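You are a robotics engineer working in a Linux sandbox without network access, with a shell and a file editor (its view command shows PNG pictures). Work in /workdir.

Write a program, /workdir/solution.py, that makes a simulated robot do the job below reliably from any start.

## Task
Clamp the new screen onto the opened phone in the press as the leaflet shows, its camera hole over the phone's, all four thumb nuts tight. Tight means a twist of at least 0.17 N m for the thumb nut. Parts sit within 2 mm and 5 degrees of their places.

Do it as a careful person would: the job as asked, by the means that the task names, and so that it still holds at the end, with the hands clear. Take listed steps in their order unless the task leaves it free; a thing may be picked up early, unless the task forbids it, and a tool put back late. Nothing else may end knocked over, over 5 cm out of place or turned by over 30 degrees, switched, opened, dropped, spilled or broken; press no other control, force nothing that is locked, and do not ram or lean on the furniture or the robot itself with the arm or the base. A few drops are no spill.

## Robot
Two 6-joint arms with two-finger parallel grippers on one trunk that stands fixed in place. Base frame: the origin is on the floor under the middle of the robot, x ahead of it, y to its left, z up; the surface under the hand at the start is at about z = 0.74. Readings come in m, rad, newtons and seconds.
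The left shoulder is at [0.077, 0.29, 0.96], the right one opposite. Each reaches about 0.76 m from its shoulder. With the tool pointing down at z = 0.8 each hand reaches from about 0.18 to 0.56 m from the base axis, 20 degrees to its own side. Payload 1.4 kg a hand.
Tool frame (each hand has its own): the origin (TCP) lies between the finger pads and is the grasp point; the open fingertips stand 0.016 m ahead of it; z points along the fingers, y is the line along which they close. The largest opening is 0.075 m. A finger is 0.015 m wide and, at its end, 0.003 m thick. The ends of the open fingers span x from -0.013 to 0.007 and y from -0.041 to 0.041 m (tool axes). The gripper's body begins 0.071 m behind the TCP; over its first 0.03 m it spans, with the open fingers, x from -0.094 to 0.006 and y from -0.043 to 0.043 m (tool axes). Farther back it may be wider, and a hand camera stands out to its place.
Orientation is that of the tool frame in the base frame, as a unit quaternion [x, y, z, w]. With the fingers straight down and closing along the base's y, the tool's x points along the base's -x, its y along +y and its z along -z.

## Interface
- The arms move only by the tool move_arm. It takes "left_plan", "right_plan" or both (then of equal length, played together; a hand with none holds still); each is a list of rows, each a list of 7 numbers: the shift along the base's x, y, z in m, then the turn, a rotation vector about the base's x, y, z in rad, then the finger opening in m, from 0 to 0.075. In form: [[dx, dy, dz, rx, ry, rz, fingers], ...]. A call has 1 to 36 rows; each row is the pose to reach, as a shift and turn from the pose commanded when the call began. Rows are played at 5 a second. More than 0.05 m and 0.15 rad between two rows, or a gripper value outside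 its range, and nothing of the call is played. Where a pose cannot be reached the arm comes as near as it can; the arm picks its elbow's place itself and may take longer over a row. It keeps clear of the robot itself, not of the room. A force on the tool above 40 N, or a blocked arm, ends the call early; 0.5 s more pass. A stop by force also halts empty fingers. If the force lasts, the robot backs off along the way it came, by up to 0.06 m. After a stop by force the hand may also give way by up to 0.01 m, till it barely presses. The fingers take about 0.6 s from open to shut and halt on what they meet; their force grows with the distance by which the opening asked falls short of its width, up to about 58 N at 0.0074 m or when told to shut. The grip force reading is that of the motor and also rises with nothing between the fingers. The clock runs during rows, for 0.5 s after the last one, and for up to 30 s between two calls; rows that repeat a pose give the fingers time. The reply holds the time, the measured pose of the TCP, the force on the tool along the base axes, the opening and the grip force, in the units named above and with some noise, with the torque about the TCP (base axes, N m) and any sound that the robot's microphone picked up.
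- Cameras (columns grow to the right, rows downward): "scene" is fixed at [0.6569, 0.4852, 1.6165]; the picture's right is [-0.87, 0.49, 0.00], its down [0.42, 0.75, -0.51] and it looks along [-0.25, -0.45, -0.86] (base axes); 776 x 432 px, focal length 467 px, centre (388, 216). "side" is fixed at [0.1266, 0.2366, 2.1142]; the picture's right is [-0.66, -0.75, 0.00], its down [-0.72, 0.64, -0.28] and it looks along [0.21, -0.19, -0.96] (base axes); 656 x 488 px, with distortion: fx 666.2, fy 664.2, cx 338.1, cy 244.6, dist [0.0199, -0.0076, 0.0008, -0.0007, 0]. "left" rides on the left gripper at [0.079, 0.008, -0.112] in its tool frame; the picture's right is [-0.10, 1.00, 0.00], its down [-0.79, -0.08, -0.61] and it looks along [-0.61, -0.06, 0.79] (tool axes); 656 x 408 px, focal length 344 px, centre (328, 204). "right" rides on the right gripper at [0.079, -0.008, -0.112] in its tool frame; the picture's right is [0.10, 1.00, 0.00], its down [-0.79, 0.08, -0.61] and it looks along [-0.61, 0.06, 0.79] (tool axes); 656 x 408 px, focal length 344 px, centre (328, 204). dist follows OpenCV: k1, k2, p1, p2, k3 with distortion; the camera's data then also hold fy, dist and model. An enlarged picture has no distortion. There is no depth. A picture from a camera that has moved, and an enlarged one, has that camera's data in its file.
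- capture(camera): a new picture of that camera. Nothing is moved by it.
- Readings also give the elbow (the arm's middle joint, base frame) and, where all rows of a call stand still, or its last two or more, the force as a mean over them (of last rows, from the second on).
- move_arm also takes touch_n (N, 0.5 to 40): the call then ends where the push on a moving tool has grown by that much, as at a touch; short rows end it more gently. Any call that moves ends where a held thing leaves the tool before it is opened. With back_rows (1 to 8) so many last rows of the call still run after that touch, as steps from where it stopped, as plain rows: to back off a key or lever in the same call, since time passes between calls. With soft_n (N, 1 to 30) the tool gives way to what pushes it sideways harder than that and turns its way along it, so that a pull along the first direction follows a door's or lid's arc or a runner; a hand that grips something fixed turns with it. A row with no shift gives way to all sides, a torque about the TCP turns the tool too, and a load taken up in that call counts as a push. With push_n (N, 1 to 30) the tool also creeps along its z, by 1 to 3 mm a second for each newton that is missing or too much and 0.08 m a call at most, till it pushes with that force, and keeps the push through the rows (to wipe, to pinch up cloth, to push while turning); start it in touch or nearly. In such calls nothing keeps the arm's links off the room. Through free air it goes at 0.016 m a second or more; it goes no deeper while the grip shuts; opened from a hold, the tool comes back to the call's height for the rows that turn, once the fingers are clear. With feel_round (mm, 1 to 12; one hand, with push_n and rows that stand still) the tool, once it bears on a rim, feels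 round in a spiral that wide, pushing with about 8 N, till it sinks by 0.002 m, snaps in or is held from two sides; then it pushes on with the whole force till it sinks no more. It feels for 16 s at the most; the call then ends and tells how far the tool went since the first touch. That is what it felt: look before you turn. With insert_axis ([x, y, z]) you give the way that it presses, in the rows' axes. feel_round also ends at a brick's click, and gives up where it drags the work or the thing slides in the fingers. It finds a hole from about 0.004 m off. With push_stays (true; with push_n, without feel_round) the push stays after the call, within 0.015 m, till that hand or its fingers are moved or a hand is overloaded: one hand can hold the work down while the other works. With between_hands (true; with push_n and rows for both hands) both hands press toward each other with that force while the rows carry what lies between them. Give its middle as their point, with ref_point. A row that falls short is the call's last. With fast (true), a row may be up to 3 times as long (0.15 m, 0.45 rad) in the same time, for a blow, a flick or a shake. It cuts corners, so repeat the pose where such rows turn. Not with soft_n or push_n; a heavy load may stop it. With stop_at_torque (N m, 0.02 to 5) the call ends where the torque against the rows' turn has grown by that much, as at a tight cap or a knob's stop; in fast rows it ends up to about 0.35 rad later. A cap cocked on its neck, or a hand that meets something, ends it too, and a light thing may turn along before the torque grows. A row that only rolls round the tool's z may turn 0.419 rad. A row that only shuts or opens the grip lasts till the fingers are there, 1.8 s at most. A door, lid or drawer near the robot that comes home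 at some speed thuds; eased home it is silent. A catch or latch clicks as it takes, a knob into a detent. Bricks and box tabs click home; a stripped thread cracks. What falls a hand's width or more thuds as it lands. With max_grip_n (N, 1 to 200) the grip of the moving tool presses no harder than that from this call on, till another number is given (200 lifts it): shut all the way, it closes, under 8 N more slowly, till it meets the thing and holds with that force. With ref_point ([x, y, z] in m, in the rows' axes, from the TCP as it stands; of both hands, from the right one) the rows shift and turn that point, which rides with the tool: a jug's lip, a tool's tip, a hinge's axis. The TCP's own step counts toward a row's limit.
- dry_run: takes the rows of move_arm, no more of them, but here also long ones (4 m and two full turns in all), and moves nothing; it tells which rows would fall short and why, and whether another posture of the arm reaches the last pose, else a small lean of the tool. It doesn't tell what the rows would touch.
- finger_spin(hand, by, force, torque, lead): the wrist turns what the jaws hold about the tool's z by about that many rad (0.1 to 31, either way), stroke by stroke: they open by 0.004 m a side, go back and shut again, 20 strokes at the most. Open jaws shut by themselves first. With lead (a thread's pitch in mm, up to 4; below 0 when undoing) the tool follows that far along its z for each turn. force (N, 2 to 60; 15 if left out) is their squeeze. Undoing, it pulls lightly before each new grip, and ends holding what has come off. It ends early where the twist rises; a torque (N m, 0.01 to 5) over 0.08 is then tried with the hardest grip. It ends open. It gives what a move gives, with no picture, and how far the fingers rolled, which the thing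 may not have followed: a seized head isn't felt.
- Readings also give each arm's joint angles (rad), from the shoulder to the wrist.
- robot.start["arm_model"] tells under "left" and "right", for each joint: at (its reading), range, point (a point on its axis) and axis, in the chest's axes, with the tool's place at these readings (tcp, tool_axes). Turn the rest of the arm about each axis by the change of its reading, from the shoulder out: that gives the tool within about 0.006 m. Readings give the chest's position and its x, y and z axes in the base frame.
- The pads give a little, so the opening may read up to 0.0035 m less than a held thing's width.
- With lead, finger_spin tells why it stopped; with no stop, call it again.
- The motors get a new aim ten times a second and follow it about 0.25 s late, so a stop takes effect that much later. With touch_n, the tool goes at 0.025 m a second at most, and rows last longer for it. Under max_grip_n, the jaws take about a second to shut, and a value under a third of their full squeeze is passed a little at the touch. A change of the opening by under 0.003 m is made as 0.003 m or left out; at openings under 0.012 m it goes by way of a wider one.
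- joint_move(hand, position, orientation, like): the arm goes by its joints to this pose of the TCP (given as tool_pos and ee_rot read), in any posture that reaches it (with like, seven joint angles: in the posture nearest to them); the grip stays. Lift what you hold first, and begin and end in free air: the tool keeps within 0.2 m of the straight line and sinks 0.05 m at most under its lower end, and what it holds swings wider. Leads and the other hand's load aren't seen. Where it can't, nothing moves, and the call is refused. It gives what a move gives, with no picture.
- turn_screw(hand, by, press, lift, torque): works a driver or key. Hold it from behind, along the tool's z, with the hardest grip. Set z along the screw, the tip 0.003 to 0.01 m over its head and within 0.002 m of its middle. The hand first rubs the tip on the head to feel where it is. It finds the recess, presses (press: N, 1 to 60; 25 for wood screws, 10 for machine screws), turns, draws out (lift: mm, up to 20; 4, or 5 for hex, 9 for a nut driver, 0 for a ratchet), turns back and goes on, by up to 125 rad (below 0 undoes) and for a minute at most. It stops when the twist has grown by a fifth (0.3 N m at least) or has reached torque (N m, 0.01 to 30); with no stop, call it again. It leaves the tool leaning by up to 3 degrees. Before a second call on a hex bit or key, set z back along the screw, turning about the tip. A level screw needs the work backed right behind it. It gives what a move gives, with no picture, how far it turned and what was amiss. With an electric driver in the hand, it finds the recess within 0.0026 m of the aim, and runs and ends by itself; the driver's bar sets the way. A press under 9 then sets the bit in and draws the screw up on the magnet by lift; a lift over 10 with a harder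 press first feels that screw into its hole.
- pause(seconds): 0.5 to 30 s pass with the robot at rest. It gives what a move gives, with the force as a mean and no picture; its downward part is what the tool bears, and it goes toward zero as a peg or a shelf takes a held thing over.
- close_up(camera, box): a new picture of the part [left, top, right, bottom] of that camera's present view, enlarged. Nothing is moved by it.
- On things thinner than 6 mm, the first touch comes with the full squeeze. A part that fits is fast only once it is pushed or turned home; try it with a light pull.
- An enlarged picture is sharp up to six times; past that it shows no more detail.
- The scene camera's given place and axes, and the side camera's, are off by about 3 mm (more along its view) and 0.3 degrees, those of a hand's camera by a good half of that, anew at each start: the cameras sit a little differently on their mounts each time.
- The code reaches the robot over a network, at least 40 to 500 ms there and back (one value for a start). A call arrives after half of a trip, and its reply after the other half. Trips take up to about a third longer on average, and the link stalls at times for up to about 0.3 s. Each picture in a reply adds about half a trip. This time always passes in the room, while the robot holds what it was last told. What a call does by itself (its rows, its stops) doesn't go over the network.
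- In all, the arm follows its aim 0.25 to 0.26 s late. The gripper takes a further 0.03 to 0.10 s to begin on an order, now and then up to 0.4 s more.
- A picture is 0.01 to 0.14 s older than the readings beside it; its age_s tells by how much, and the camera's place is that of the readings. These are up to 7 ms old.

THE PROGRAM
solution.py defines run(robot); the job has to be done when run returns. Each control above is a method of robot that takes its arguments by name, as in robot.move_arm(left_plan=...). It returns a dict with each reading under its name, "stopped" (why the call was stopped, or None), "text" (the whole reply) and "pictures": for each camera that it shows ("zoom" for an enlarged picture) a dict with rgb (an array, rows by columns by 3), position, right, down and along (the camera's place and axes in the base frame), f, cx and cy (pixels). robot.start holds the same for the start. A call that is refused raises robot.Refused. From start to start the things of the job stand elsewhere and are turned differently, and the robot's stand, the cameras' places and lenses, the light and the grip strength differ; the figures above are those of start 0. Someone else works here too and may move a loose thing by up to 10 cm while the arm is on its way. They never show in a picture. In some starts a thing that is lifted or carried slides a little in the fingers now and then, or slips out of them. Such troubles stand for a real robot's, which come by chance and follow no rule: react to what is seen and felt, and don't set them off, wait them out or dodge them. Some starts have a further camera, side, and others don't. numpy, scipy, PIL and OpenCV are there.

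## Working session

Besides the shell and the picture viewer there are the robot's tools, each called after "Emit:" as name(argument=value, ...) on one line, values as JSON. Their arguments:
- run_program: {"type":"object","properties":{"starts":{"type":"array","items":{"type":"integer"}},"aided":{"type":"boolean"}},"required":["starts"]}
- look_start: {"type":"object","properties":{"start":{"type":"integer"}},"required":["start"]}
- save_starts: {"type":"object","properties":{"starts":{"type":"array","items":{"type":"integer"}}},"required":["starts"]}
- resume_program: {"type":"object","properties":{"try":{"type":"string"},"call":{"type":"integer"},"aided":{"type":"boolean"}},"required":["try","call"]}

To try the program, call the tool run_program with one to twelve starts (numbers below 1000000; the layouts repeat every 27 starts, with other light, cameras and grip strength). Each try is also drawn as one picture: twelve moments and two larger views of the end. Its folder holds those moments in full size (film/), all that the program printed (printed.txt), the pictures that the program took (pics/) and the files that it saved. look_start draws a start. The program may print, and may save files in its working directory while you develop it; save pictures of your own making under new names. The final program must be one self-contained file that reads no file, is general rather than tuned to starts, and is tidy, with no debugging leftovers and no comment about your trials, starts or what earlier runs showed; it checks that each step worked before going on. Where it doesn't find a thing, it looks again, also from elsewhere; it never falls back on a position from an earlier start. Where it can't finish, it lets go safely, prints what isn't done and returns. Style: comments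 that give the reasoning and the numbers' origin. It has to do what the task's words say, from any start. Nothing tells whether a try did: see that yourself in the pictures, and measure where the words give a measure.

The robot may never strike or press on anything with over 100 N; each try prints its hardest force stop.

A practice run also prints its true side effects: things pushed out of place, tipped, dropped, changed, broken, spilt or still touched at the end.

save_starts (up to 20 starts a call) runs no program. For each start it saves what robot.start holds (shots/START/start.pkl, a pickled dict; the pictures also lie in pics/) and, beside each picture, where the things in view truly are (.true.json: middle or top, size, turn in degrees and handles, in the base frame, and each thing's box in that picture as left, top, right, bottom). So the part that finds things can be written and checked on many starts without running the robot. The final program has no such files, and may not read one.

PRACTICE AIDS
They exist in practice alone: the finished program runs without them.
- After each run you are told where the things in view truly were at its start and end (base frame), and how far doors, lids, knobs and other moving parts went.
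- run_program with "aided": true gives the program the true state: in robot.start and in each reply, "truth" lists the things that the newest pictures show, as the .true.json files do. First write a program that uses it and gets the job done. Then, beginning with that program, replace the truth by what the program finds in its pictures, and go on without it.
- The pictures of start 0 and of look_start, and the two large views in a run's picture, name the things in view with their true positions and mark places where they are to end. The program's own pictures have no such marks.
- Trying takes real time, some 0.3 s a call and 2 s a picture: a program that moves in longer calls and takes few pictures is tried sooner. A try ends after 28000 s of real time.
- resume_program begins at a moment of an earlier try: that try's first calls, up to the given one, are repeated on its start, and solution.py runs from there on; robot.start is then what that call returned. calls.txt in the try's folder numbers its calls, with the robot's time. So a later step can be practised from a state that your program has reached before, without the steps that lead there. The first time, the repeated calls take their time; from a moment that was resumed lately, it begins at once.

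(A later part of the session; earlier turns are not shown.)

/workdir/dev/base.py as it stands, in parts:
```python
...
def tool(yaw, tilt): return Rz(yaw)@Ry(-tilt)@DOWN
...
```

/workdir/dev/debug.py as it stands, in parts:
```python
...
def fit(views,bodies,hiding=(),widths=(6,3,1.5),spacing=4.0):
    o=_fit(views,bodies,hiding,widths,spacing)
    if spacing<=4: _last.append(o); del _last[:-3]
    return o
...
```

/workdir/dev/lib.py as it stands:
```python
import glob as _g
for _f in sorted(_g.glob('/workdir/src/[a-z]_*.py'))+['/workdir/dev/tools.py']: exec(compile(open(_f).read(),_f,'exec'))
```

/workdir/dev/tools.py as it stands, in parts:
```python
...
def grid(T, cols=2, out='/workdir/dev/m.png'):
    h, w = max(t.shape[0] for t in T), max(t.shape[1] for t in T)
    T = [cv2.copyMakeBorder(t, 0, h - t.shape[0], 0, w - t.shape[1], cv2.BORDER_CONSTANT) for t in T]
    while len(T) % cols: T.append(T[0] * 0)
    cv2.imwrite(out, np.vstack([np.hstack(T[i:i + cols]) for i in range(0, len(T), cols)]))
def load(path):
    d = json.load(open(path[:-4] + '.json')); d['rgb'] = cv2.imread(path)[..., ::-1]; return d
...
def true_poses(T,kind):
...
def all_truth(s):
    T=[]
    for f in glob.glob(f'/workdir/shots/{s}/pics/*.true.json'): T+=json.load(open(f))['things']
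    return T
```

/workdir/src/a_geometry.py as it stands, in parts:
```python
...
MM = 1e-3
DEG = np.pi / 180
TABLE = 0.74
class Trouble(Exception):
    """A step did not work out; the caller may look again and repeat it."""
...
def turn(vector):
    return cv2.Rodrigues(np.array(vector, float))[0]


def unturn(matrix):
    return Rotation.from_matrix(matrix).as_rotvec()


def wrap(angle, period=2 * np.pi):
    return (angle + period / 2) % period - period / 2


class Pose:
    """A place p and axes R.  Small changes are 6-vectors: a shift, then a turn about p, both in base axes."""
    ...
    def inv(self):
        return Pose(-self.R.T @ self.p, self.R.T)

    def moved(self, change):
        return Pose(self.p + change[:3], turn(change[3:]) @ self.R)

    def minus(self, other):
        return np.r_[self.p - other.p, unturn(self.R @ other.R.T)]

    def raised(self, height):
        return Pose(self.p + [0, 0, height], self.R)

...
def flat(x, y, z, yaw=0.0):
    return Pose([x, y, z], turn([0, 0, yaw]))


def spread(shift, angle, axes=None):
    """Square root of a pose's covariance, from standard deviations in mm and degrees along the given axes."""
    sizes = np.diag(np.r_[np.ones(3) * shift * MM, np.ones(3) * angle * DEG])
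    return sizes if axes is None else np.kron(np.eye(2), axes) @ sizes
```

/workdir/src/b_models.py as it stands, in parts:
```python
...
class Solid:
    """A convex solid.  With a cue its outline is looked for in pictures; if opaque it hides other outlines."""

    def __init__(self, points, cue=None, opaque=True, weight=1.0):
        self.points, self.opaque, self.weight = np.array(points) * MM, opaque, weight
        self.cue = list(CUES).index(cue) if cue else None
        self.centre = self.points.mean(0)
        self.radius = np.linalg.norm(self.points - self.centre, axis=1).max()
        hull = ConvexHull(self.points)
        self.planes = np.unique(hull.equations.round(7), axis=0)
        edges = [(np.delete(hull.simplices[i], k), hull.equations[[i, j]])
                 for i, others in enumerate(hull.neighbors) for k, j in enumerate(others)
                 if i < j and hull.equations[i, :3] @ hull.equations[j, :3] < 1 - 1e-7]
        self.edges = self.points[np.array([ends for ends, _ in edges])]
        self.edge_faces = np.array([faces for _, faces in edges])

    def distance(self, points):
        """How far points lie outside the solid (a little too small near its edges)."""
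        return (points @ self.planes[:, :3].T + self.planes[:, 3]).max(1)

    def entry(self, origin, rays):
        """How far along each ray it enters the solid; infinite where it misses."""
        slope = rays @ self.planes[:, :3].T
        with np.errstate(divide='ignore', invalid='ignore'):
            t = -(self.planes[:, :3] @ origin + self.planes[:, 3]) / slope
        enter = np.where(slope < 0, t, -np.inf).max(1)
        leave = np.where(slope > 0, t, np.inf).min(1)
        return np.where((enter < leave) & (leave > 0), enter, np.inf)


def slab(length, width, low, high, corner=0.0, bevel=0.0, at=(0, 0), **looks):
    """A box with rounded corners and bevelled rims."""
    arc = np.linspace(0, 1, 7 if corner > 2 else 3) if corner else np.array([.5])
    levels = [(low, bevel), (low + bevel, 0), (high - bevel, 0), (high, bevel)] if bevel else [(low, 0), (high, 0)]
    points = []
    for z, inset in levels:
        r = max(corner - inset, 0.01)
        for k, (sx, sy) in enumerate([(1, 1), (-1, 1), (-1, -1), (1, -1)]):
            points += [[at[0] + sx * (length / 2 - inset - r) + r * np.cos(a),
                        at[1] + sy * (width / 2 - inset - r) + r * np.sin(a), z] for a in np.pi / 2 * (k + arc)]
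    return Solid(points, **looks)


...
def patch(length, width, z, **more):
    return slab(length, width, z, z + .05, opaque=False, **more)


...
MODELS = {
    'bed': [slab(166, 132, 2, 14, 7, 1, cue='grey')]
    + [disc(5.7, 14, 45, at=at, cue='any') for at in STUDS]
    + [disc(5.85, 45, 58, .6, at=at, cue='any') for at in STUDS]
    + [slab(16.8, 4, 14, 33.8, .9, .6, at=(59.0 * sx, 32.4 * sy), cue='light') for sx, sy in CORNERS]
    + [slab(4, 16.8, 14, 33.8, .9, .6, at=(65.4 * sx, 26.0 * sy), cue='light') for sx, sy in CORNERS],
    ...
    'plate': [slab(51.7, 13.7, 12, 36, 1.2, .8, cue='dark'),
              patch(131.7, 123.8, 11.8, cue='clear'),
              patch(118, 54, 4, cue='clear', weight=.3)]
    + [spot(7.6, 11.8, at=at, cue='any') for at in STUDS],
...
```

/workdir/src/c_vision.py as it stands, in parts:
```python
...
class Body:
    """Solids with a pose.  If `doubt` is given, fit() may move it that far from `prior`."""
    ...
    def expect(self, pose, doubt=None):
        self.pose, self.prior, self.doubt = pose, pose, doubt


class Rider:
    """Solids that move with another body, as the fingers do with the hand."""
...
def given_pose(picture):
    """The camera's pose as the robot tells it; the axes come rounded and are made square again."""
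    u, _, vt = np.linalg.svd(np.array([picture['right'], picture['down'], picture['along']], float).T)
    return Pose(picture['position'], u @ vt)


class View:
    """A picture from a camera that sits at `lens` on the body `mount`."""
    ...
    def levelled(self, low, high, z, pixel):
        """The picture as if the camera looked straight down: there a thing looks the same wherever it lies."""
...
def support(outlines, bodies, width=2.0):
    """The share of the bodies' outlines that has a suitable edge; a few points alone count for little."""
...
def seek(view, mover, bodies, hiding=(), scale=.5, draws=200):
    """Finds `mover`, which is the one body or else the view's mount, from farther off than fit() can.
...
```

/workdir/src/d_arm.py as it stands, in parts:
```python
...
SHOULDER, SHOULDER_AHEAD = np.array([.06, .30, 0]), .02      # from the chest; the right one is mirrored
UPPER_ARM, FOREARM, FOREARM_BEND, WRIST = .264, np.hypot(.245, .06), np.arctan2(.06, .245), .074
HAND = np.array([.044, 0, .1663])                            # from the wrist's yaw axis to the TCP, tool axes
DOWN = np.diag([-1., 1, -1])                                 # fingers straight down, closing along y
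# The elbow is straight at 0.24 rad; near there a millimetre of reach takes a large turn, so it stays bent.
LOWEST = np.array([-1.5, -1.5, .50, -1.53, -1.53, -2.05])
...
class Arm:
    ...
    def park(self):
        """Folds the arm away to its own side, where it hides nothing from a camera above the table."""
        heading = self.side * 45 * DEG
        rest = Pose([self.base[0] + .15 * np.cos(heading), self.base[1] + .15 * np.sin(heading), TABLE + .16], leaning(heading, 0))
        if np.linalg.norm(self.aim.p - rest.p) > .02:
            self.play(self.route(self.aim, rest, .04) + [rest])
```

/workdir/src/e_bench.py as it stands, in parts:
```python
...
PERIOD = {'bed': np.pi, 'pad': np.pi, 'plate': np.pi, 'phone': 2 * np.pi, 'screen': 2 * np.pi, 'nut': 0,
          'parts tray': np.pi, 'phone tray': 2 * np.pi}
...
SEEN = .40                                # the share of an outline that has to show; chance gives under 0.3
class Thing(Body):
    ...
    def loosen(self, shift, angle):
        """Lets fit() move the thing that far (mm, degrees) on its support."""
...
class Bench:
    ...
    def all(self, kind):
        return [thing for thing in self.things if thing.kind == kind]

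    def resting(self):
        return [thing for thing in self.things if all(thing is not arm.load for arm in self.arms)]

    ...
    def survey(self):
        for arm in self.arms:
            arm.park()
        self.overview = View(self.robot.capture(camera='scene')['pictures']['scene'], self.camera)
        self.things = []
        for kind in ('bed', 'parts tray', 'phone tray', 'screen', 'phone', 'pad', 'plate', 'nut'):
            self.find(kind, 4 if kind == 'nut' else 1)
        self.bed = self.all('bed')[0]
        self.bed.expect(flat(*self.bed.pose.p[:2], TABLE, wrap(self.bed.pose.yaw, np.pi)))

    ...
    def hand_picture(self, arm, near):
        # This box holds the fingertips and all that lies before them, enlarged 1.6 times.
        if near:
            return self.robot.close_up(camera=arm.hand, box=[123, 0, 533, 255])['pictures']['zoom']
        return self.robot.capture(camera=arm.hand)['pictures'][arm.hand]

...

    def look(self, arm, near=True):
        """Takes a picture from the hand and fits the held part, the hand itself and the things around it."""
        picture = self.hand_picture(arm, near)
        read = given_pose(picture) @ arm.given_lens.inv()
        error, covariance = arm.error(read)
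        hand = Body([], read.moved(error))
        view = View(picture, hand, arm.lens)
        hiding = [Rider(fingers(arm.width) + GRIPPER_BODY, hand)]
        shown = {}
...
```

View /workdir/dev/m.png

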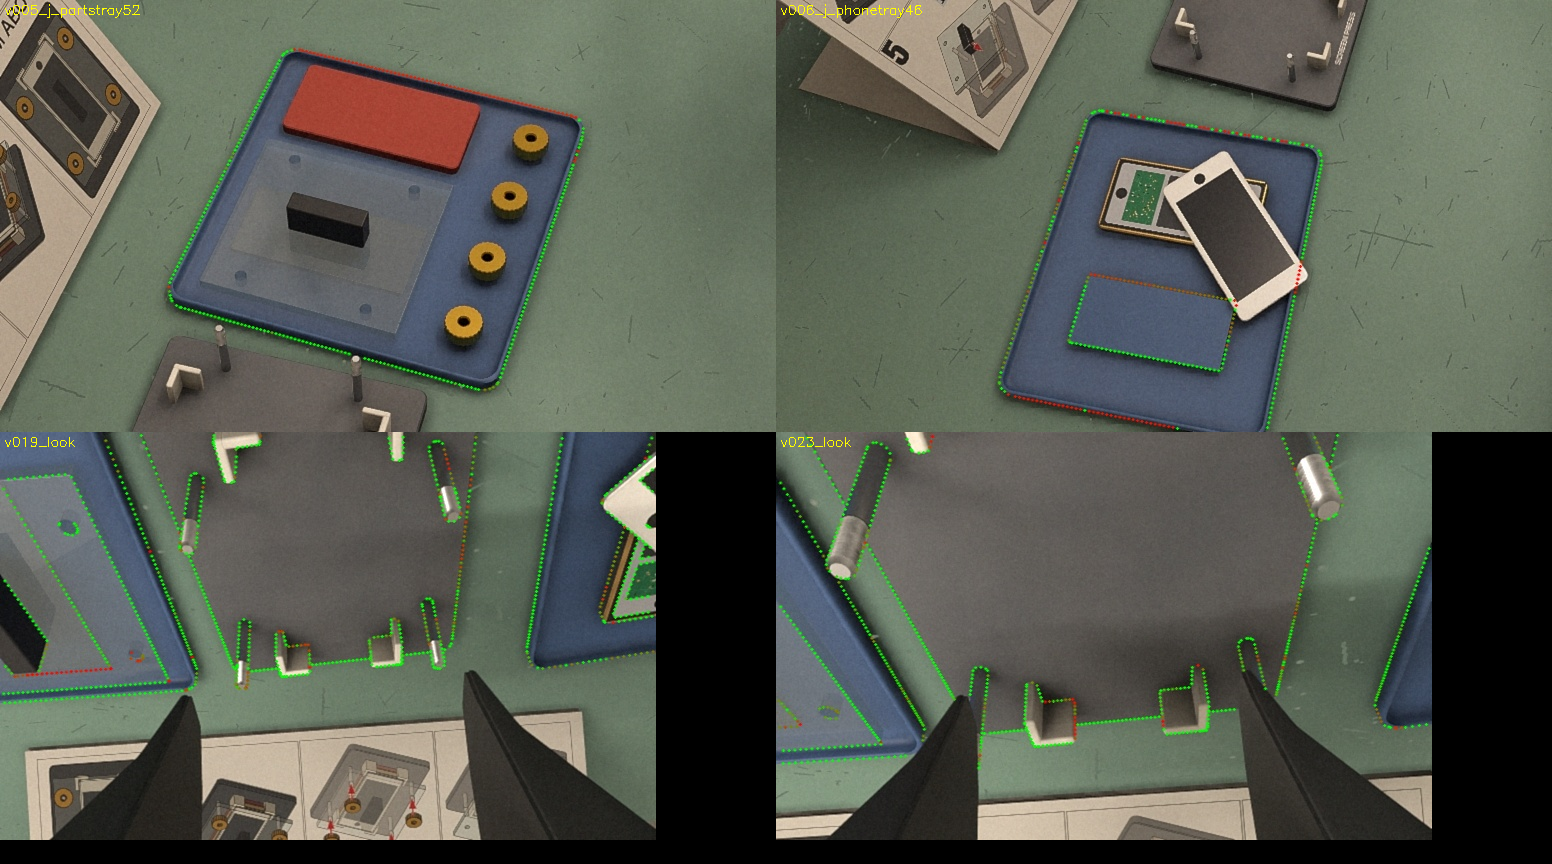

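```bash
cd /workdir && python3 - <<'EOF'
exec(open('/workdir/dev/lib.py').read())
import collections
S=collections.defaultdict(list)
for s in range(20):
    for t in all_truth(s): S[t['name']].append((s,t['size'],t['centre']))
for n,v in S.items():
    print(n,len(v),collections.Counter(tuple(x[1]) for x in v).most_common(6))
for s in (0,3,5,12):
    T=all_truth(s); print(s,[(p.p.round(3).tolist(),round(p.yaw/DEG)) for k in('parts tray','phone tray') for p in true_poses(T,k)])
EOF
```

```text
red press pad 80 [((0.06, 0.126, 0.008), 80)]
gold opened phone 80 [((0.06, 0.126, 0.009), 80)]
white-rimmed screen 80 [((0.06, 0.126, 0.003), 80)]
clear press plate 80 [((0.124, 0.132, 0.036), 80)]
thumb nut 320 [((0.024, 0.024, 0.015), 320)]
screen press bed 80 [((0.132, 0.166, 0.058), 80)]
blue parts tray 148 [((0.226, 0.2, 0.011), 80), ((0.226, 0.22, 0.011), 68)]
screen press leaflet 4 [((0.42, 0.193, 0.265), 4)]
0 [([0.497, -0.118, 0.74], -5), ([0.53, 0.296, 0.74], 6)]
3 [([0.51, -0.27, 0.74], 0), ([0.512, 0.173, 0.74], 18)]
5 [([0.543, -0.173, 0.74], -3), ([0.569, 0.242, 0.74], 1)]
12 [([0.552, -0.17, 0.74], -7), ([0.55, 0.273, 0.74], -26)]
```

```bash
cd /workdir && python3 - <<'EOF'
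import cv2,numpy as np,glob
T=[]
for s in list(range(1,20))+[27]:
    f=glob.glob(f'shots/{s}/pics/*scene.png')[0]; im=cv2.resize(cv2.imread(f),(388,216),interpolation=cv2.INTER_AREA); cv2.putText(im,str(s),(4,14),0,.5,(0,255,255)); T.append(im)
cv2.imwrite('dev/m.png',np.vstack([np.hstack(T[i:i+4]) for i in range(0,20,4)]))
EOF
```

```text
(no output)
```

View /workdir/dev/m.png

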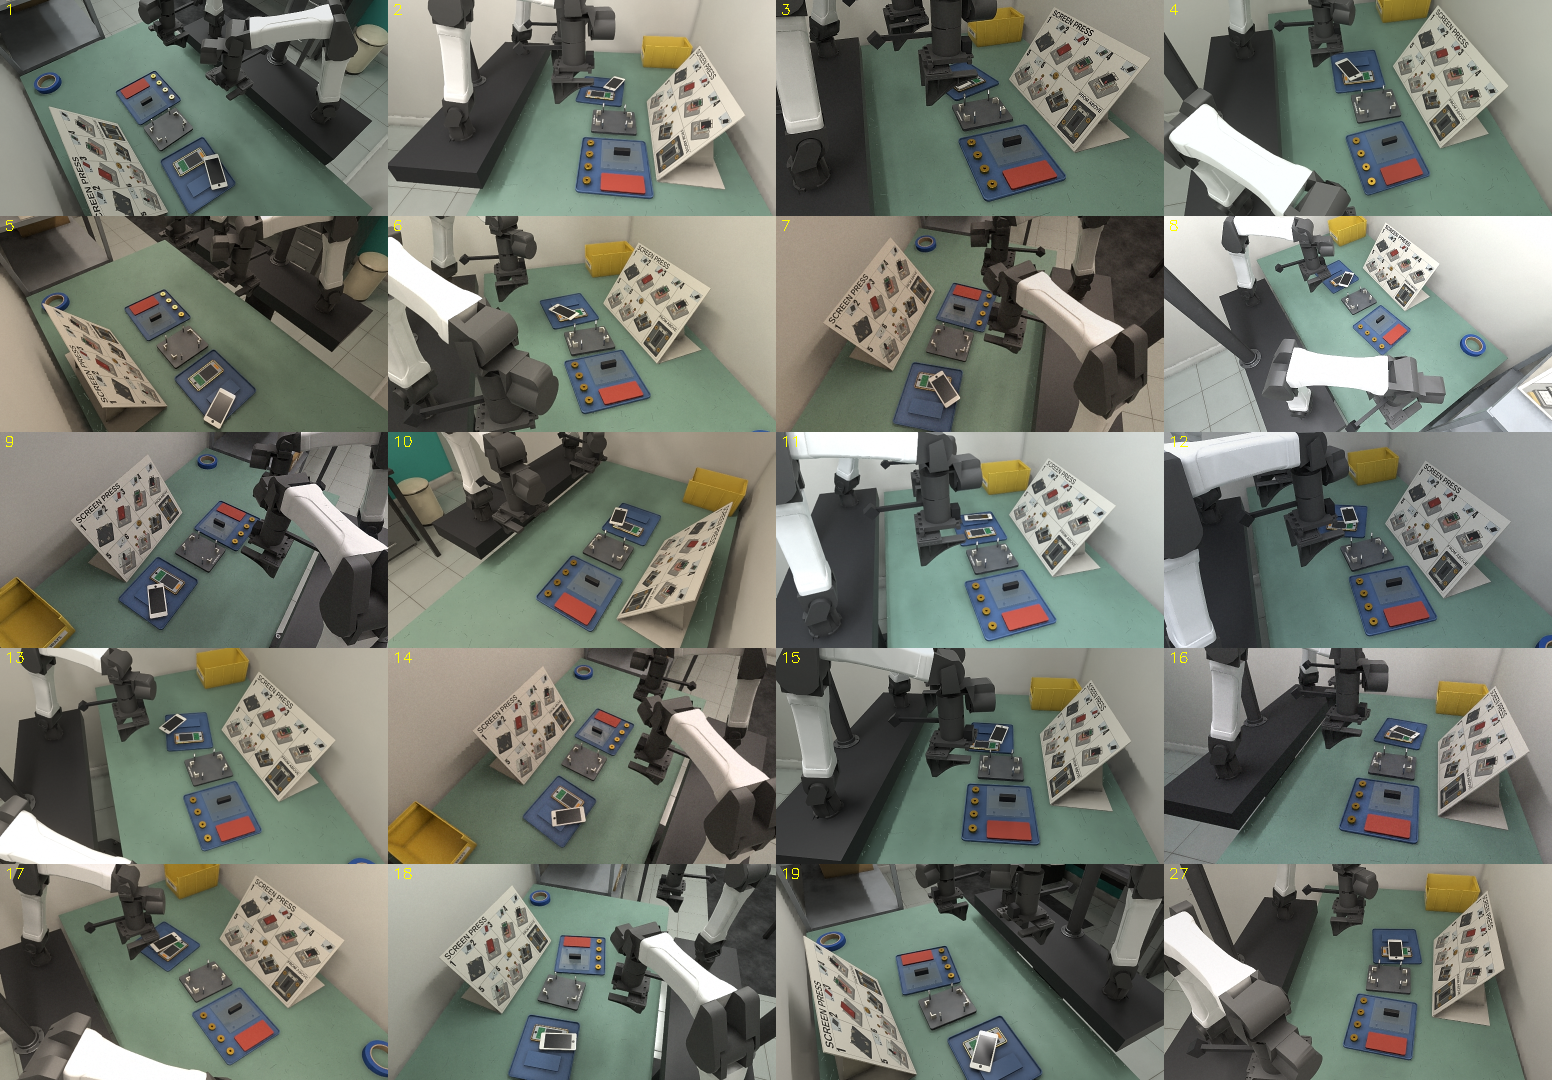

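```bash
cd /workdir && python3 - <<'EOF'
exec(open('/workdir/dev/lib.py').read())
T=[]
for s in [0,1,2,3,5,7,10,13,14,18,19,12]:
    p=load(glob.glob(f'shots/{s}/pics/*scene.png')[0]); v=View(p,Body([],given_pose(p)))
    L=v.levelled(np.array([.1,-.5]),np.array([.8,.5]),TABLE,.002); im=L.rgb[...,::-1].astype(np.uint8).copy()
    for x in (.2,.25,.3): cv2.line(im,(int((x-.1)/.002),0),(int((x-.1)/.002),500),(0,255,255),1)
    b=true_poses(all_truth(s),'bed')[0].p
    cv2.putText(im,'%d bed %.2f %.2f'%(s,b[0],b[1]),(110,14),0,.5,(0,0,255)); T.append(im[:,:260])
grid(T,6)
EOF
```

```text
(no output)
```

View /workdir/dev/m.png

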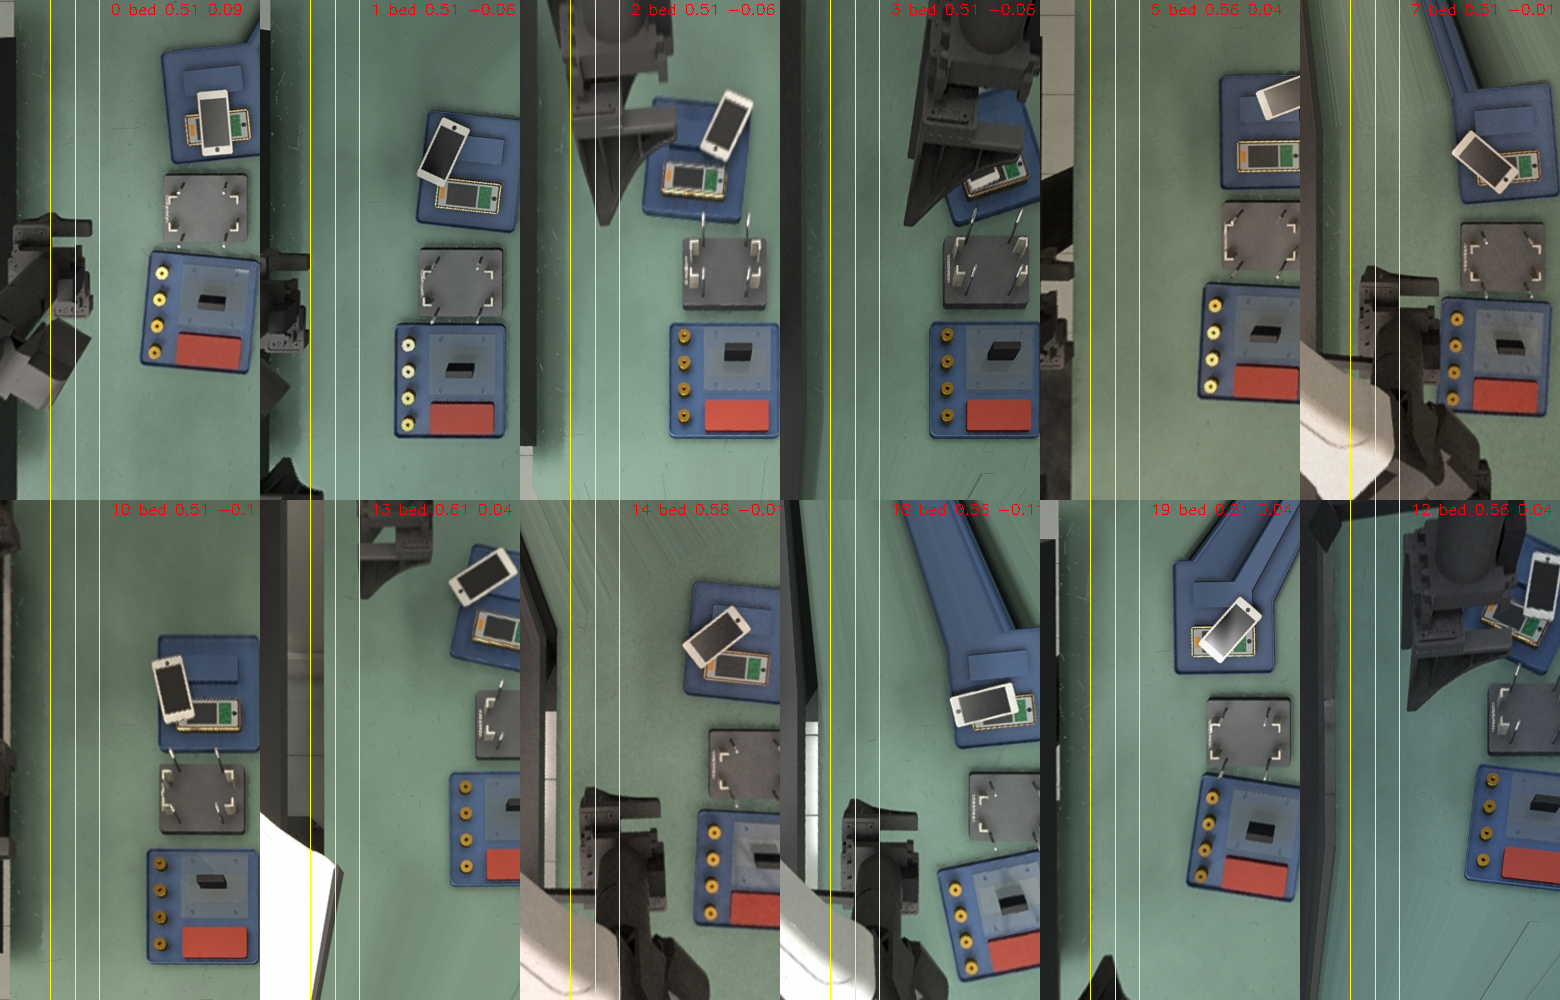

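```bash
cd /workdir && python3 - <<'EOF'
import re
s=open('src/d_arm.py').read()
head=s[:s.index('# The elbow is straight')]
new=head+'''# The joints' ranges.  The elbow is straight at 0.24 rad, but near there a millimetre of reach takes a large turn.
LOWEST = np.array([-1.5, -1.5, .50, -1.53, -1.53, -2.05])
HIGHEST = np.array([1.5, 2.0, 3.0, 1.53, 1.53, 2.05])
# A joint stays behind its aim because of friction: nine tenths of the lag that slow moves show, in rad.
FRICTION = np.array([3.5, 16, 8.5, 5.5, 6, 7]) * 1e-3
# Frequencies of waves from which any error can be built that changes smoothly over about 0.7 rad of the joints.
WAVES = np.random.default_rng(0).normal(size=(6, 24)) / .7
WIDE_OPEN = 75 * MM
FINGERTIP, HALF_TIP = 15 * MM, 6 * MM                        # the tip's flat end: how far ahead, half its width


def leaning(yaw, lean):
    """Tool axes with the fingers leaning from straight down toward the heading `yaw`."""
    return turn([0, 0, yaw]) @ turn([0, -lean, 0]) @ DOWN


def fingers(opening, cue=None):
    """The two fingers, each as its tip and its root, as measured in the hand cameras' pictures."""
    # Cross-sections: z, then x of the front and back edge, then the thickness at the front and back edge.
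    sections = [(14.8, -5.7, 5.9, 2.2, 2.8), (-10, -25.6, 5.3, 3, 7.7), (-60, -66, 11, 6, 28)]
    return [Solid([(x, side * (opening / MM / 2 + y), z) for z, front, back, thin, thick in sections[k:k + 2]
                   for x, y in [(front, 0), (front, thin), (back, 0), (back, thick)]], cue=None if k else cue)
            for side in (1, -1) for k in (0, 1)]


GRIPPER_BODY = [slab(106, 128, -100, -58, at=(-41, 0))]
HAND_CAMERA = [slab(32, 42, -136, -104, at=(85, 0))]
FINGER_SKIN, BODY_SKIN = skin(fingers(2 * MM), 4 * MM), skin(GRIPPER_BODY + HAND_CAMERA, 9 * MM)


def hand_skin(opening):
    """Points all over the hand, in the tool's frame."""
    return np.vstack([FINGER_SKIN + np.sign(FINGER_SKIN) * [0, opening / 2 - MM, 0], BODY_SKIN])


class Arm:
    """One arm.  Poses that it is given are true ones; it learns from its camera how they differ from its readings."""

    def __init__(self, robot, hand):
        self.robot, self.hand, self.side = robot, hand, 1 if hand == 'left' else -1
        self.base = np.array(robot.start['chest position']) + SHOULDER * [1, self.side, 1]
        self.note(robot.start)
        self.aim, self.opening = self.read, WIDE_OPEN
        self.given_lens = self.lens = self.read.inv() @ given_pose(robot.start['pictures'][hand])
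        count = self.causes(self.read).shape[1]
        self.belief, self.doubt, self.latest = np.zeros(count), np.eye(count), np.zeros(6)
        self.load = self.grip = None        # the thing in the fingers, and its pose in the tool's frame

    def note(self, reply):
        self.read = Pose(reply[self.hand + '_tool_pos'], Rotation.from_quat(reply[self.hand + '_ee_rot']).as_matrix())
        self.width = reply[self.hand + '_gripper_width']
        self.force, self.torque = np.array(reply[self.hand + '_ft_force']), np.array(reply[self.hand + '_ft_torque'])

    # Kinematics, in terms of the readings.

    def joints(self, pose):
        """The joint angles for a tool pose or an array of them; what is too far off is drawn toward the shoulder."""
        x, y, z = np.moveaxis(pose.p - pose.R @ HAND - self.base, -1, 0)
        swing, axes = np.arctan2(y, x), pose.R @ DOWN
        ahead = np.cos(swing) * axes[..., 0, 2] + np.sin(swing) * axes[..., 1, 2]
        across = np.cos(swing)[..., None] * axes[..., 1, :] - np.sin(swing)[..., None] * axes[..., 0, :]
        pitch = np.arctan2(ahead, axes[..., 2, 2])
        r, h = np.hypot(x, y) - SHOULDER_AHEAD + WRIST * np.sin(pitch), z + WRIST * np.cos(pitch)
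        bend = np.arccos(np.clip((r * r + h * h - UPPER_ARM ** 2 - FOREARM ** 2) / (2 * UPPER_ARM * FOREARM), -1, .985))
        upper = np.arctan2(r, h) - np.arctan2(FOREARM * np.sin(bend), UPPER_ARM + FOREARM * np.cos(bend))
        return np.stack([swing, upper, bend + FOREARM_BEND, pitch + np.pi - upper - bend - FOREARM_BEND,
                         -np.arcsin(np.clip(across[..., 2], -1, 1)), np.arctan2(across[..., 0], across[..., 1])], -1)

    def pose_at(self, joints):
        swing, upper, elbow, wrist, yaw, roll = joints
        fore, pitch = upper + elbow - FOREARM_BEND, upper + elbow + wrist - np.pi
        r = SHOULDER_AHEAD + UPPER_ARM * np.sin(upper) + FOREARM * np.sin(fore) - WRIST * np.sin(pitch)
        h = UPPER_ARM * np.cos(upper) + FOREARM * np.cos(fore) - WRIST * np.cos(pitch)
        R = turn([0, 0, swing]) @ turn([0, pitch, 0]) @ turn([yaw, 0, 0]) @ turn([0, 0, roll]) @ DOWN
        return Pose(self.base + [r * np.cos(swing), r * np.sin(swing), h] + R @ HAND, R)

    def strain(self, read):
        """How ill a pose suits fine work: near 0 with a bent elbow, 3 at the limit of reach, infinite beyond."""
        joints = self.joints(read)
        slack = np.minimum(joints - LOWEST, HIGHEST - joints).min(-1)
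        return np.where(slack > 0, 2 * np.exp((LOWEST[2] - joints[..., 2]) / .25) + np.exp(-slack / .1), np.inf)

    # The difference between the true pose and the reading, learnt with a Kalman filter.

    def causes(self, read):
        """How unknowns of size one make up that difference at a reading.

        One part is fixed in the room (it includes the scene camera's error, up to 20 mm on the table), one turns
        with the tool, and one changes with the posture.  Together they are "some mm and 2 to 6 degrees"."""
        phases = self.joints(read) @ WAVES
        posture = np.r_[np.cos(phases), np.sin(phases)] / np.sqrt(len(phases))
        return np.hstack([spread(np.array([9, 9, 4]), 1.5), spread(3, 1.8, read.R), np.kron(posture, spread(3.5, 1))])

    def learn(self, true, covariance):
        """Takes in a sighting of the true pose.  What it leaves unexplained (play, load) holds till the next long move."""
        causes, error = self.causes(self.read), true.minus(self.read)
        noise = 4 * covariance + spread(1.2, .3) ** 2
        gain = np.linalg.solve(causes @ self.doubt @ causes.T + noise, causes @ self.doubt).T
        self.belief = self.belief + gain @ (error - causes @ self.belief)
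        self.doubt = self.doubt - gain @ causes @ self.doubt
        self.latest = error - causes @ self.belief

    @property
    def pose(self):
        return self.read.moved(self.causes(self.read) @ self.belief + self.latest)

    def reading_for(self, pose):
        read = pose
        for _ in range(2):
            read = pose.moved(-self.causes(read) @ self.belief - self.latest)
        return read

    # Motion.

    def play(self, aims, **options):
        """Plays aims (in terms of the readings) as rows, in as many calls as that takes."""
        steps = []
        for before, aim in zip([self.aim] + aims, aims):
            change = aim.minus(before)          # a row may go 0.05 m and 0.15 rad
            count = int(max(np.linalg.norm(change[:3]) / .049, np.linalg.norm(change[3:]) / .147)) + 1
            steps += [before.moved(change * (k + 1) / count) for k in range(count)]
        for k in range(0, len(steps), 36):
            rows = [[*map(float, aim.minus(self.aim)), float(self.opening)] for aim in steps[k:k + 36]]
            reply = self.robot.move_arm(**{self.hand + '_plan': rows}, **options)
            self.note(reply)
            self.aim = steps[k + len(rows) - 1]
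            if reply['stopped']:
                self.aim = self.read            # after a stop the robot holds the pose that it got to
                raise Trouble(f'the {self.hand} arm stopped: {reply["stopped"]}')

    def steer(self, targets, touching=False):
        """Takes the joints through the targets, with each aim ahead of its target by the joint's friction."""
        ways = np.tanh(np.diff([self.joints(self.read)] + targets, axis=0) / .0015)
        self.play([self.pose_at(joints) for joints in targets + FRICTION * ways])
        if not touching:
            # A joint at rest is within its friction of its aim.  Any more is sag or drift, so the aim is taken
            # to be that much nearer, and the next rows make up for it.
            joints = self.joints(self.read)
            self.aim = self.pose_at(joints + np.clip(self.joints(self.aim) - joints, -FRICTION, FRICTION))

    def line(self, start, end, step):
        """Poses from `start` to `end`, about `step` apart at the most and closer near the ends.

        They go round the shoulder, and heading and tilt change separately, so that a held part stays level."""
        def parts(pose):
            x, y, z = pose.p - self.base
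            swing, heading = np.arctan2(y, x), np.arctan2(-pose.R[0, 1], pose.R[1, 1])
            tilt = unturn(turn([0, 0, -heading]) @ pose.R @ DOWN)
            return np.r_[swing, np.hypot(x, y), z, wrap(heading - swing), tilt]

        def whole(swing, radius, z, heading, *tilt):
            return Pose(self.base + [radius * np.cos(swing), radius * np.sin(swing), z],
                        turn([0, 0, swing + heading]) @ turn(tilt) @ DOWN)

        first, change = parts(start), parts(end) - parts(start)
        # A turn counts as the way of a point 0.2 m from its axis.
        count = int(1.3 * max(np.linalg.norm(end.p - start.p), .2 * np.linalg.norm(change[3:])) / step) + 1
        shares = np.arange(1, count + 1) / count
        return [whole(*first + change * share) for share in shares - np.sin(2 * np.pi * shares) / 18]

    def move(self, *poses, step=.03, touching=False):
        reads = [self.read] + [self.reading_for(pose) for pose in poses]
        self.steer([np.clip(self.joints(read), LOWEST - .1, HIGHEST)
                    for start, end in zip(reads, reads[1:]) for read in self.line(start, end, step)], touching)

    def settle(self, pose, within, rise=.7):
        """Corrects the pose till the reading is `within` that distance; an error in height counts `rise` times.

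        Each correction scatters by up to a millimetre, so this is repeated till one is good enough."""
        goal, weights = self.reading_for(pose), np.array([1, 1, rise, .06, .06, .1])
        for _ in range(8):
            miss, joints = weights * goal.minus(self.read), self.joints(self.read)
            if np.linalg.norm(miss) < within:
                break
            slopes = np.array([weights * self.pose_at(joints + nudge).minus(self.read) / 1e-5 for nudge in 1e-5 * np.eye(6)])
            # Small corrections go to the wrist: the swing has play, and shoulder and elbow stick most.
            reluctance = np.diag([.04, .06, .06, .02, .01, .01]) ** 2
            self.steer([joints + np.linalg.solve(slopes @ slopes.T + reluctance, slopes @ miss)])

    def set_fingers(self, opening, force=None):
        self.opening = min(opening, WIDE_OPEN)
        self.play([self.aim] * 3, **({'max_grip_n': force} if force else {}))

    @property
    def rest(self):
        """The arm folded away to its own side, where it hides nothing from a camera above the table."""
        heading = self.side * 45 * DEG
        return Pose([*self.base[:2] + .19 * np.array([np.cos(heading), np.sin(heading)]), TABLE + .16], leaning(heading, 0))
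'''
open('src/d_arm.py','w').write(new)

s=open('src/b_models.py').read()
s=s.replace('''    """A convex solid.  With a cue its outline is looked for in pictures; if opaque it hides other outlines."""

    def __init__(self, points, cue=None, opaque=True, weight=1.0):
        self.points, self.opaque, self.weight = np.array(points) * MM, opaque, weight
''','''    """A convex solid.  With a cue its outline is looked for in pictures; if opaque it hides other outlines, and
    if opaque or `hard` it is in the hand's way."""

    def __init__(self, points, cue=None, opaque=True, hard=False, weight=1.0):
        self.points, self.opaque, self.hard, self.weight = np.array(points) * MM, opaque, opaque or hard, weight
        self.low, self.high = self.points.min(0), self.points.max(0)
''')
s=s.replace('''        self.planes = np.unique(hull.equations.round(7), axis=0)
''','''        self.triangles, self.planes = self.points[hull.simplices], np.unique(hull.equations.round(7), axis=0)
''')
s=s.replace('''def slab(length''','''def skin(solids, spacing):
    """Points about `spacing` apart all over the solids."""
    points = []
    for a, b, c in np.vstack([solid.triangles for solid in solids]):
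        n = int(np.linalg.norm([b - a, c - a, c - b], axis=1).max() / spacing) + 1
        points += [a + (i * (b - a) + j * (c - a)) / n for i in range(n + 1) for j in range(n + 1 - i)]
    points = np.array(points)
    return points[np.unique(np.rint(points / spacing * [1, 2, 1]), axis=0, return_index=True)[1]]


def slab(length''',1)
s=s.replace('''              patch(131.7, 123.8, 11.8, cue='clear'),
''','''              slab(131.7, 123.8, 0, 12, opaque=False, hard=True),
              patch(131.7, 123.8, 11.8, cue='clear'),
''')
open('src/b_models.py','w').write(s)
EOF
python3 - <<'EOF'
import time;t=time.time()
exec(open('/workdir/dev/lib.py').read())
print(time.time()-t,FINGER_SKIN.shape,BODY_SKIN.shape, FINGER_SKIN[:,2].max())
t=time.time(); print([(k,len(skin([s for s in v if s.hard],6*MM))) for k,v in MODELS.items() if 'tray' not in k and k!='bed'],time.time()-t)
EOF
```

```text
0.518104076385498 (1476, 3) (804, 3) 0.014800000000000006
[('pad', 882), ('phone', 948), ('screen', 441), ('plate', 1684), ('nut', 70)] 0.23088717460632324
```

```bash
cd /workdir && python3 - <<'EOF'
s=open('src/e_bench.py').read()
i=s.index('    def look(self')
s=s[:i]+'''    def look(self, arm, target=None, near=True):
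        """Takes a picture from the hand and fits the held part, the hand itself and the things around it.

        The target is sought over a wider range than the others.  Returns how well each thing shows."""
        hand = Body([], arm.pose)
        view = View(self.hand_picture(arm, near), hand, arm.lens)
        hiding = [Rider(fingers(arm.width) + GRIPPER_BODY, hand)]
        shown = {}
        if arm.load:
            # The fingers fix the part sideways; it can slide between them and pivot about their line.
            arm.load.expect(hand.pose @ arm.grip, spread(np.array([2.5, .6, 2.5]), np.array([1, 3, 1]), hand.pose.R))
            seek(view, arm.load, [arm.load], hiding, .4, 100)
            shown[arm.load] = support(fit([view], [arm.load], hiding, (3, 1.5, 1.5)), [arm.load])
            arm.grip = hand.pose.inv() @ arm.load.pose
            hiding.append(Rider(arm.load.solids, hand, arm.grip))
        causes = arm.causes(arm.read)
        doubt = np.linalg.cholesky(causes @ arm.doubt @ causes.T + spread(1.5, .4) ** 2)
        hand.expect(hand.pose, doubt)
        things = [thing for thing in self.resting() if np.linalg.norm(thing.pose.p - hand.pose.p) < .40]
        for thing in things:
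            thing.loosen(1.5, .7)
        seek(view, hand, things, hiding, .35 if near else .5)
        if target:
            hand.doubt = None
            target.loosen(4, 2.5)
            seek(view, target, [target], hiding + [thing for thing in things if thing is not target], .5, 100)
            hand.doubt = doubt
        outlines = fit([view], things, hiding, (4, 2, 1.5))
        shown.update({thing: support(outlines, [thing]) for thing in things})
        if support(outlines, things) > SEEN:
            arm.learn(hand.pose, hand.covariance)
        if arm.load:
            arm.load.pose = hand.pose @ arm.grip
        return shown
'''
s=s.replace('''        for arm in self.arms:
            arm.park()
''','')
open('src/e_bench.py','w').write(s)
EOF
cat > src/f_plans.py <<'EOF'


# -------------------------------------------------------------------------------------------------- planning

def grasp_pose(lean, along, tip):
    """The tool over a part: its fingertips `along` from the middle, their lowest corner `tip` above the underside."""
    return Pose([along - 10 * MM * np.sin(lean), 0, tip + FINGERTIP * np.cos(lean) + HALF_TIP * abs(np.sin(lean))],
                leaning(0, lean))


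class Hold:
    """How a kind of part is taken by its sides (sizes in mm, force in N).

    The press is too far off for fingers that point straight down, so they lean, and keep that lean while they
    hold the part.  Each grasp has a cost, since a strong lean gives a poor view and an end gives a poor hold."""

    def __init__(self, kind, width, height, tip, shifts, force):
        self.width, self.height, self.force = width * MM, height * MM, force
        self.skin = skin([solid for solid in MODELS[kind] if solid.hard], 6 * MM)
        self.turns = [flat(0, 0, 0, yaw) for yaw in np.arange(0, 2 * np.pi - 1e-6, PERIOD[kind] or 15 * DEG)]
        choices = [(flip, lean, along) for flip in ((0, np.pi) if len(self.turns) == 1 else (0,))
                   for lean in range(0, 50, 4) for along in shifts]
        self.grasps = [flat(0, 0, 0, flip) @ grasp_pose(lean * DEG, along * MM, tip * MM) for flip, lean, along in choices]
        self.costs = np.array([(lean / 36) ** 4 + (along / 43) ** 2 for _, lean, along in choices])


SHIFTS = (-36, -24, -12, 0, 12, 24)
HOLDS = {'pad': Hold('pad', 59.6, 8, 1.5, SHIFTS, 25),
         'phone': Hold('phone', 59, 9, 1.5, SHIFTS, 30),
         'screen': Hold('screen', 59.9, 3, 0, SHIFTS, 30),
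         'plate': Hold('plate', 13.7, 36, 18, (-12, 0), 40),
         'nut': Hold('nut', 23.6, 15, 2.5, (0,), 25)}
ROOMS = {12 * MM: 0, 8 * MM: .2, 5 * MM: .7, 3 * MM: 2}        # free space beside the fingers, and its cost
REGRASP = 1.5                                                  # the cost of setting a part down on the way


def gap(points, things, limit=15 * MM):
    """How near the points come to the table or the things, if nearer than `limit`."""
    least = min(limit, points[:, 2].min() - TABLE)
    points = points[points[:, 2] < TABLE + 75 * MM + limit]        # nothing is higher than the plate's handle
    for thing in things:
        local = thing.pose.inv()(points)
        local = local[(np.abs(local[:, :2]) < thing.extent + limit).all(1)]
        for solid in thing.solids if len(local) else ():
            near = local[((local > solid.low - least) & (local < solid.high + least)).all(1)]
            if solid.hard and len(near):
                least = min(least, solid.distance(near).min())
    return least


def room_at(tool, hold, others):
    """The free space beside each finger; none if the hand is in the way of something.

    The fingertips are meant to end just above what the part lies on, so they are tried a little higher."""
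    return next((room for room in ROOMS if gap(tool.raised(2 * MM)(hand_skin(hold.width + 2 * room)), others, MM) > 0), 0)


class Stop:
    """The best way for an arm to take or leave a part at `pose` with a grasp; alike turns of the part are tried."""

    def __init__(self, arm, hold, grasp, pose, others):
        self.cost = np.inf
        options = [(max(arm.strain(arm.reading_for((pose @ alike @ grasp).raised(lift))) for lift in (0, .03)), alike)
                   for alike in hold.turns]
        for strain, alike in sorted(options, key=lambda option: option[0]):
            if strain < self.cost:
                room = room_at(pose @ alike @ grasp, hold, others)
                if room and strain + ROOMS[room] < self.cost:
                    self.cost, self.alike, self.pose = strain + ROOMS[room], alike, pose @ alike
                    self.opening = hold.width + room        # half of the room inside the fingers, half outside


def plan(bench, thing, goal, obstacles, aside=False):
    """The first move of the cheapest way to bring a thing to `goal`: the arm, the grasp, and its two Stops.

    Where no arm can do it in one move, or the thing has to go `aside` first, the way leads over the free mat,
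    which lies 0.13 to 0.38 m before the bed."""
    hold, others = HOLDS[thing.kind], [other for other in bench.things if other is not thing]
    ways = [(arm, grasp) for arm in bench.arms for grasp in hold.grasps]
    starts = [Stop(arm, hold, grasp, thing.pose, others) for arm, grasp in ways]
    ends = [Stop(arm, hold, grasp, goal, obstacles) for arm, grasp in ways]
    own = np.tile(hold.costs, 2)
    start, end = (np.array([stop.cost for stop in stops]) for stops in (starts, ends))
    spots = [flat(bench.bed.pose.p[0] - back, y, TABLE, yaw) for back in (.20, .24, .28)
             for y in np.arange(-.30, .31, .06) for yaw in np.arange(0, PERIOD[thing.kind] - 1e-6, 20 * DEG) if True or [0]]
    if thing.kind == 'nut':
        spots = [flat(bench.bed.pose.p[0] - back, y, TABLE) for back in (.20, .24, .28) for y in np.arange(-.30, .31, .06)]
    lying = [[spot @ alike for alike in hold.turns] for spot in spots]
    p, R = np.array([[pose.p for pose in row] for row in lying]), np.array([[pose.R for pose in row] for row in lying])
    strains = np.array([arm.strain(Pose(p + R @ grasp.p, R @ grasp.R)).min(1) for arm, grasp in ways])
    strains[strains > 1] = np.inf           # there the readings' error is not yet known
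    detour = np.array([np.linalg.norm(spot.p - thing.pose.p) + np.linalg.norm(spot.p - goal.p) for spot in spots])
    while True:
        # What it costs to finish from each spot: first in one move, then in one or two.
        rest = (strains + (own + end)[:, None]).min(0) + REGRASP + detour
        rest = np.minimum(rest, (strains + (own + (strains + rest).min(1))[:, None]).min(0) + REGRASP + detour)
        totals = np.c_[strains + rest, end + (np.inf if aside else 0)] + (own + start)[:, None]
        way, spot = np.unravel_index(totals.argmin(), totals.shape)
        if totals[way, spot] == np.inf:
            raise Trouble(f'no arm can bring the {thing.kind} to its place')
        arm, grasp = ways[way]
        if spot == len(spots):
            return arm, grasp, starts[way], ends[way], True
        stop = Stop(arm, hold, grasp, spots[spot], others)
        if stop.cost < np.inf and gap(spots[spot].raised(.03)(hold.skin * [1, 1, 0]) - [0, 0, .025], others, .03) >= .005 - 1e-9 and all(
                gap(spots[spot](hold.skin) + [0, 0, .1] - [0, 0, .1], [], .02) > -1 for _ in [0]):
            return arm, grasp, starts[way], stop, False
        strains[:, spot] = np.inf
EOF
```

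```text
(no output)
```

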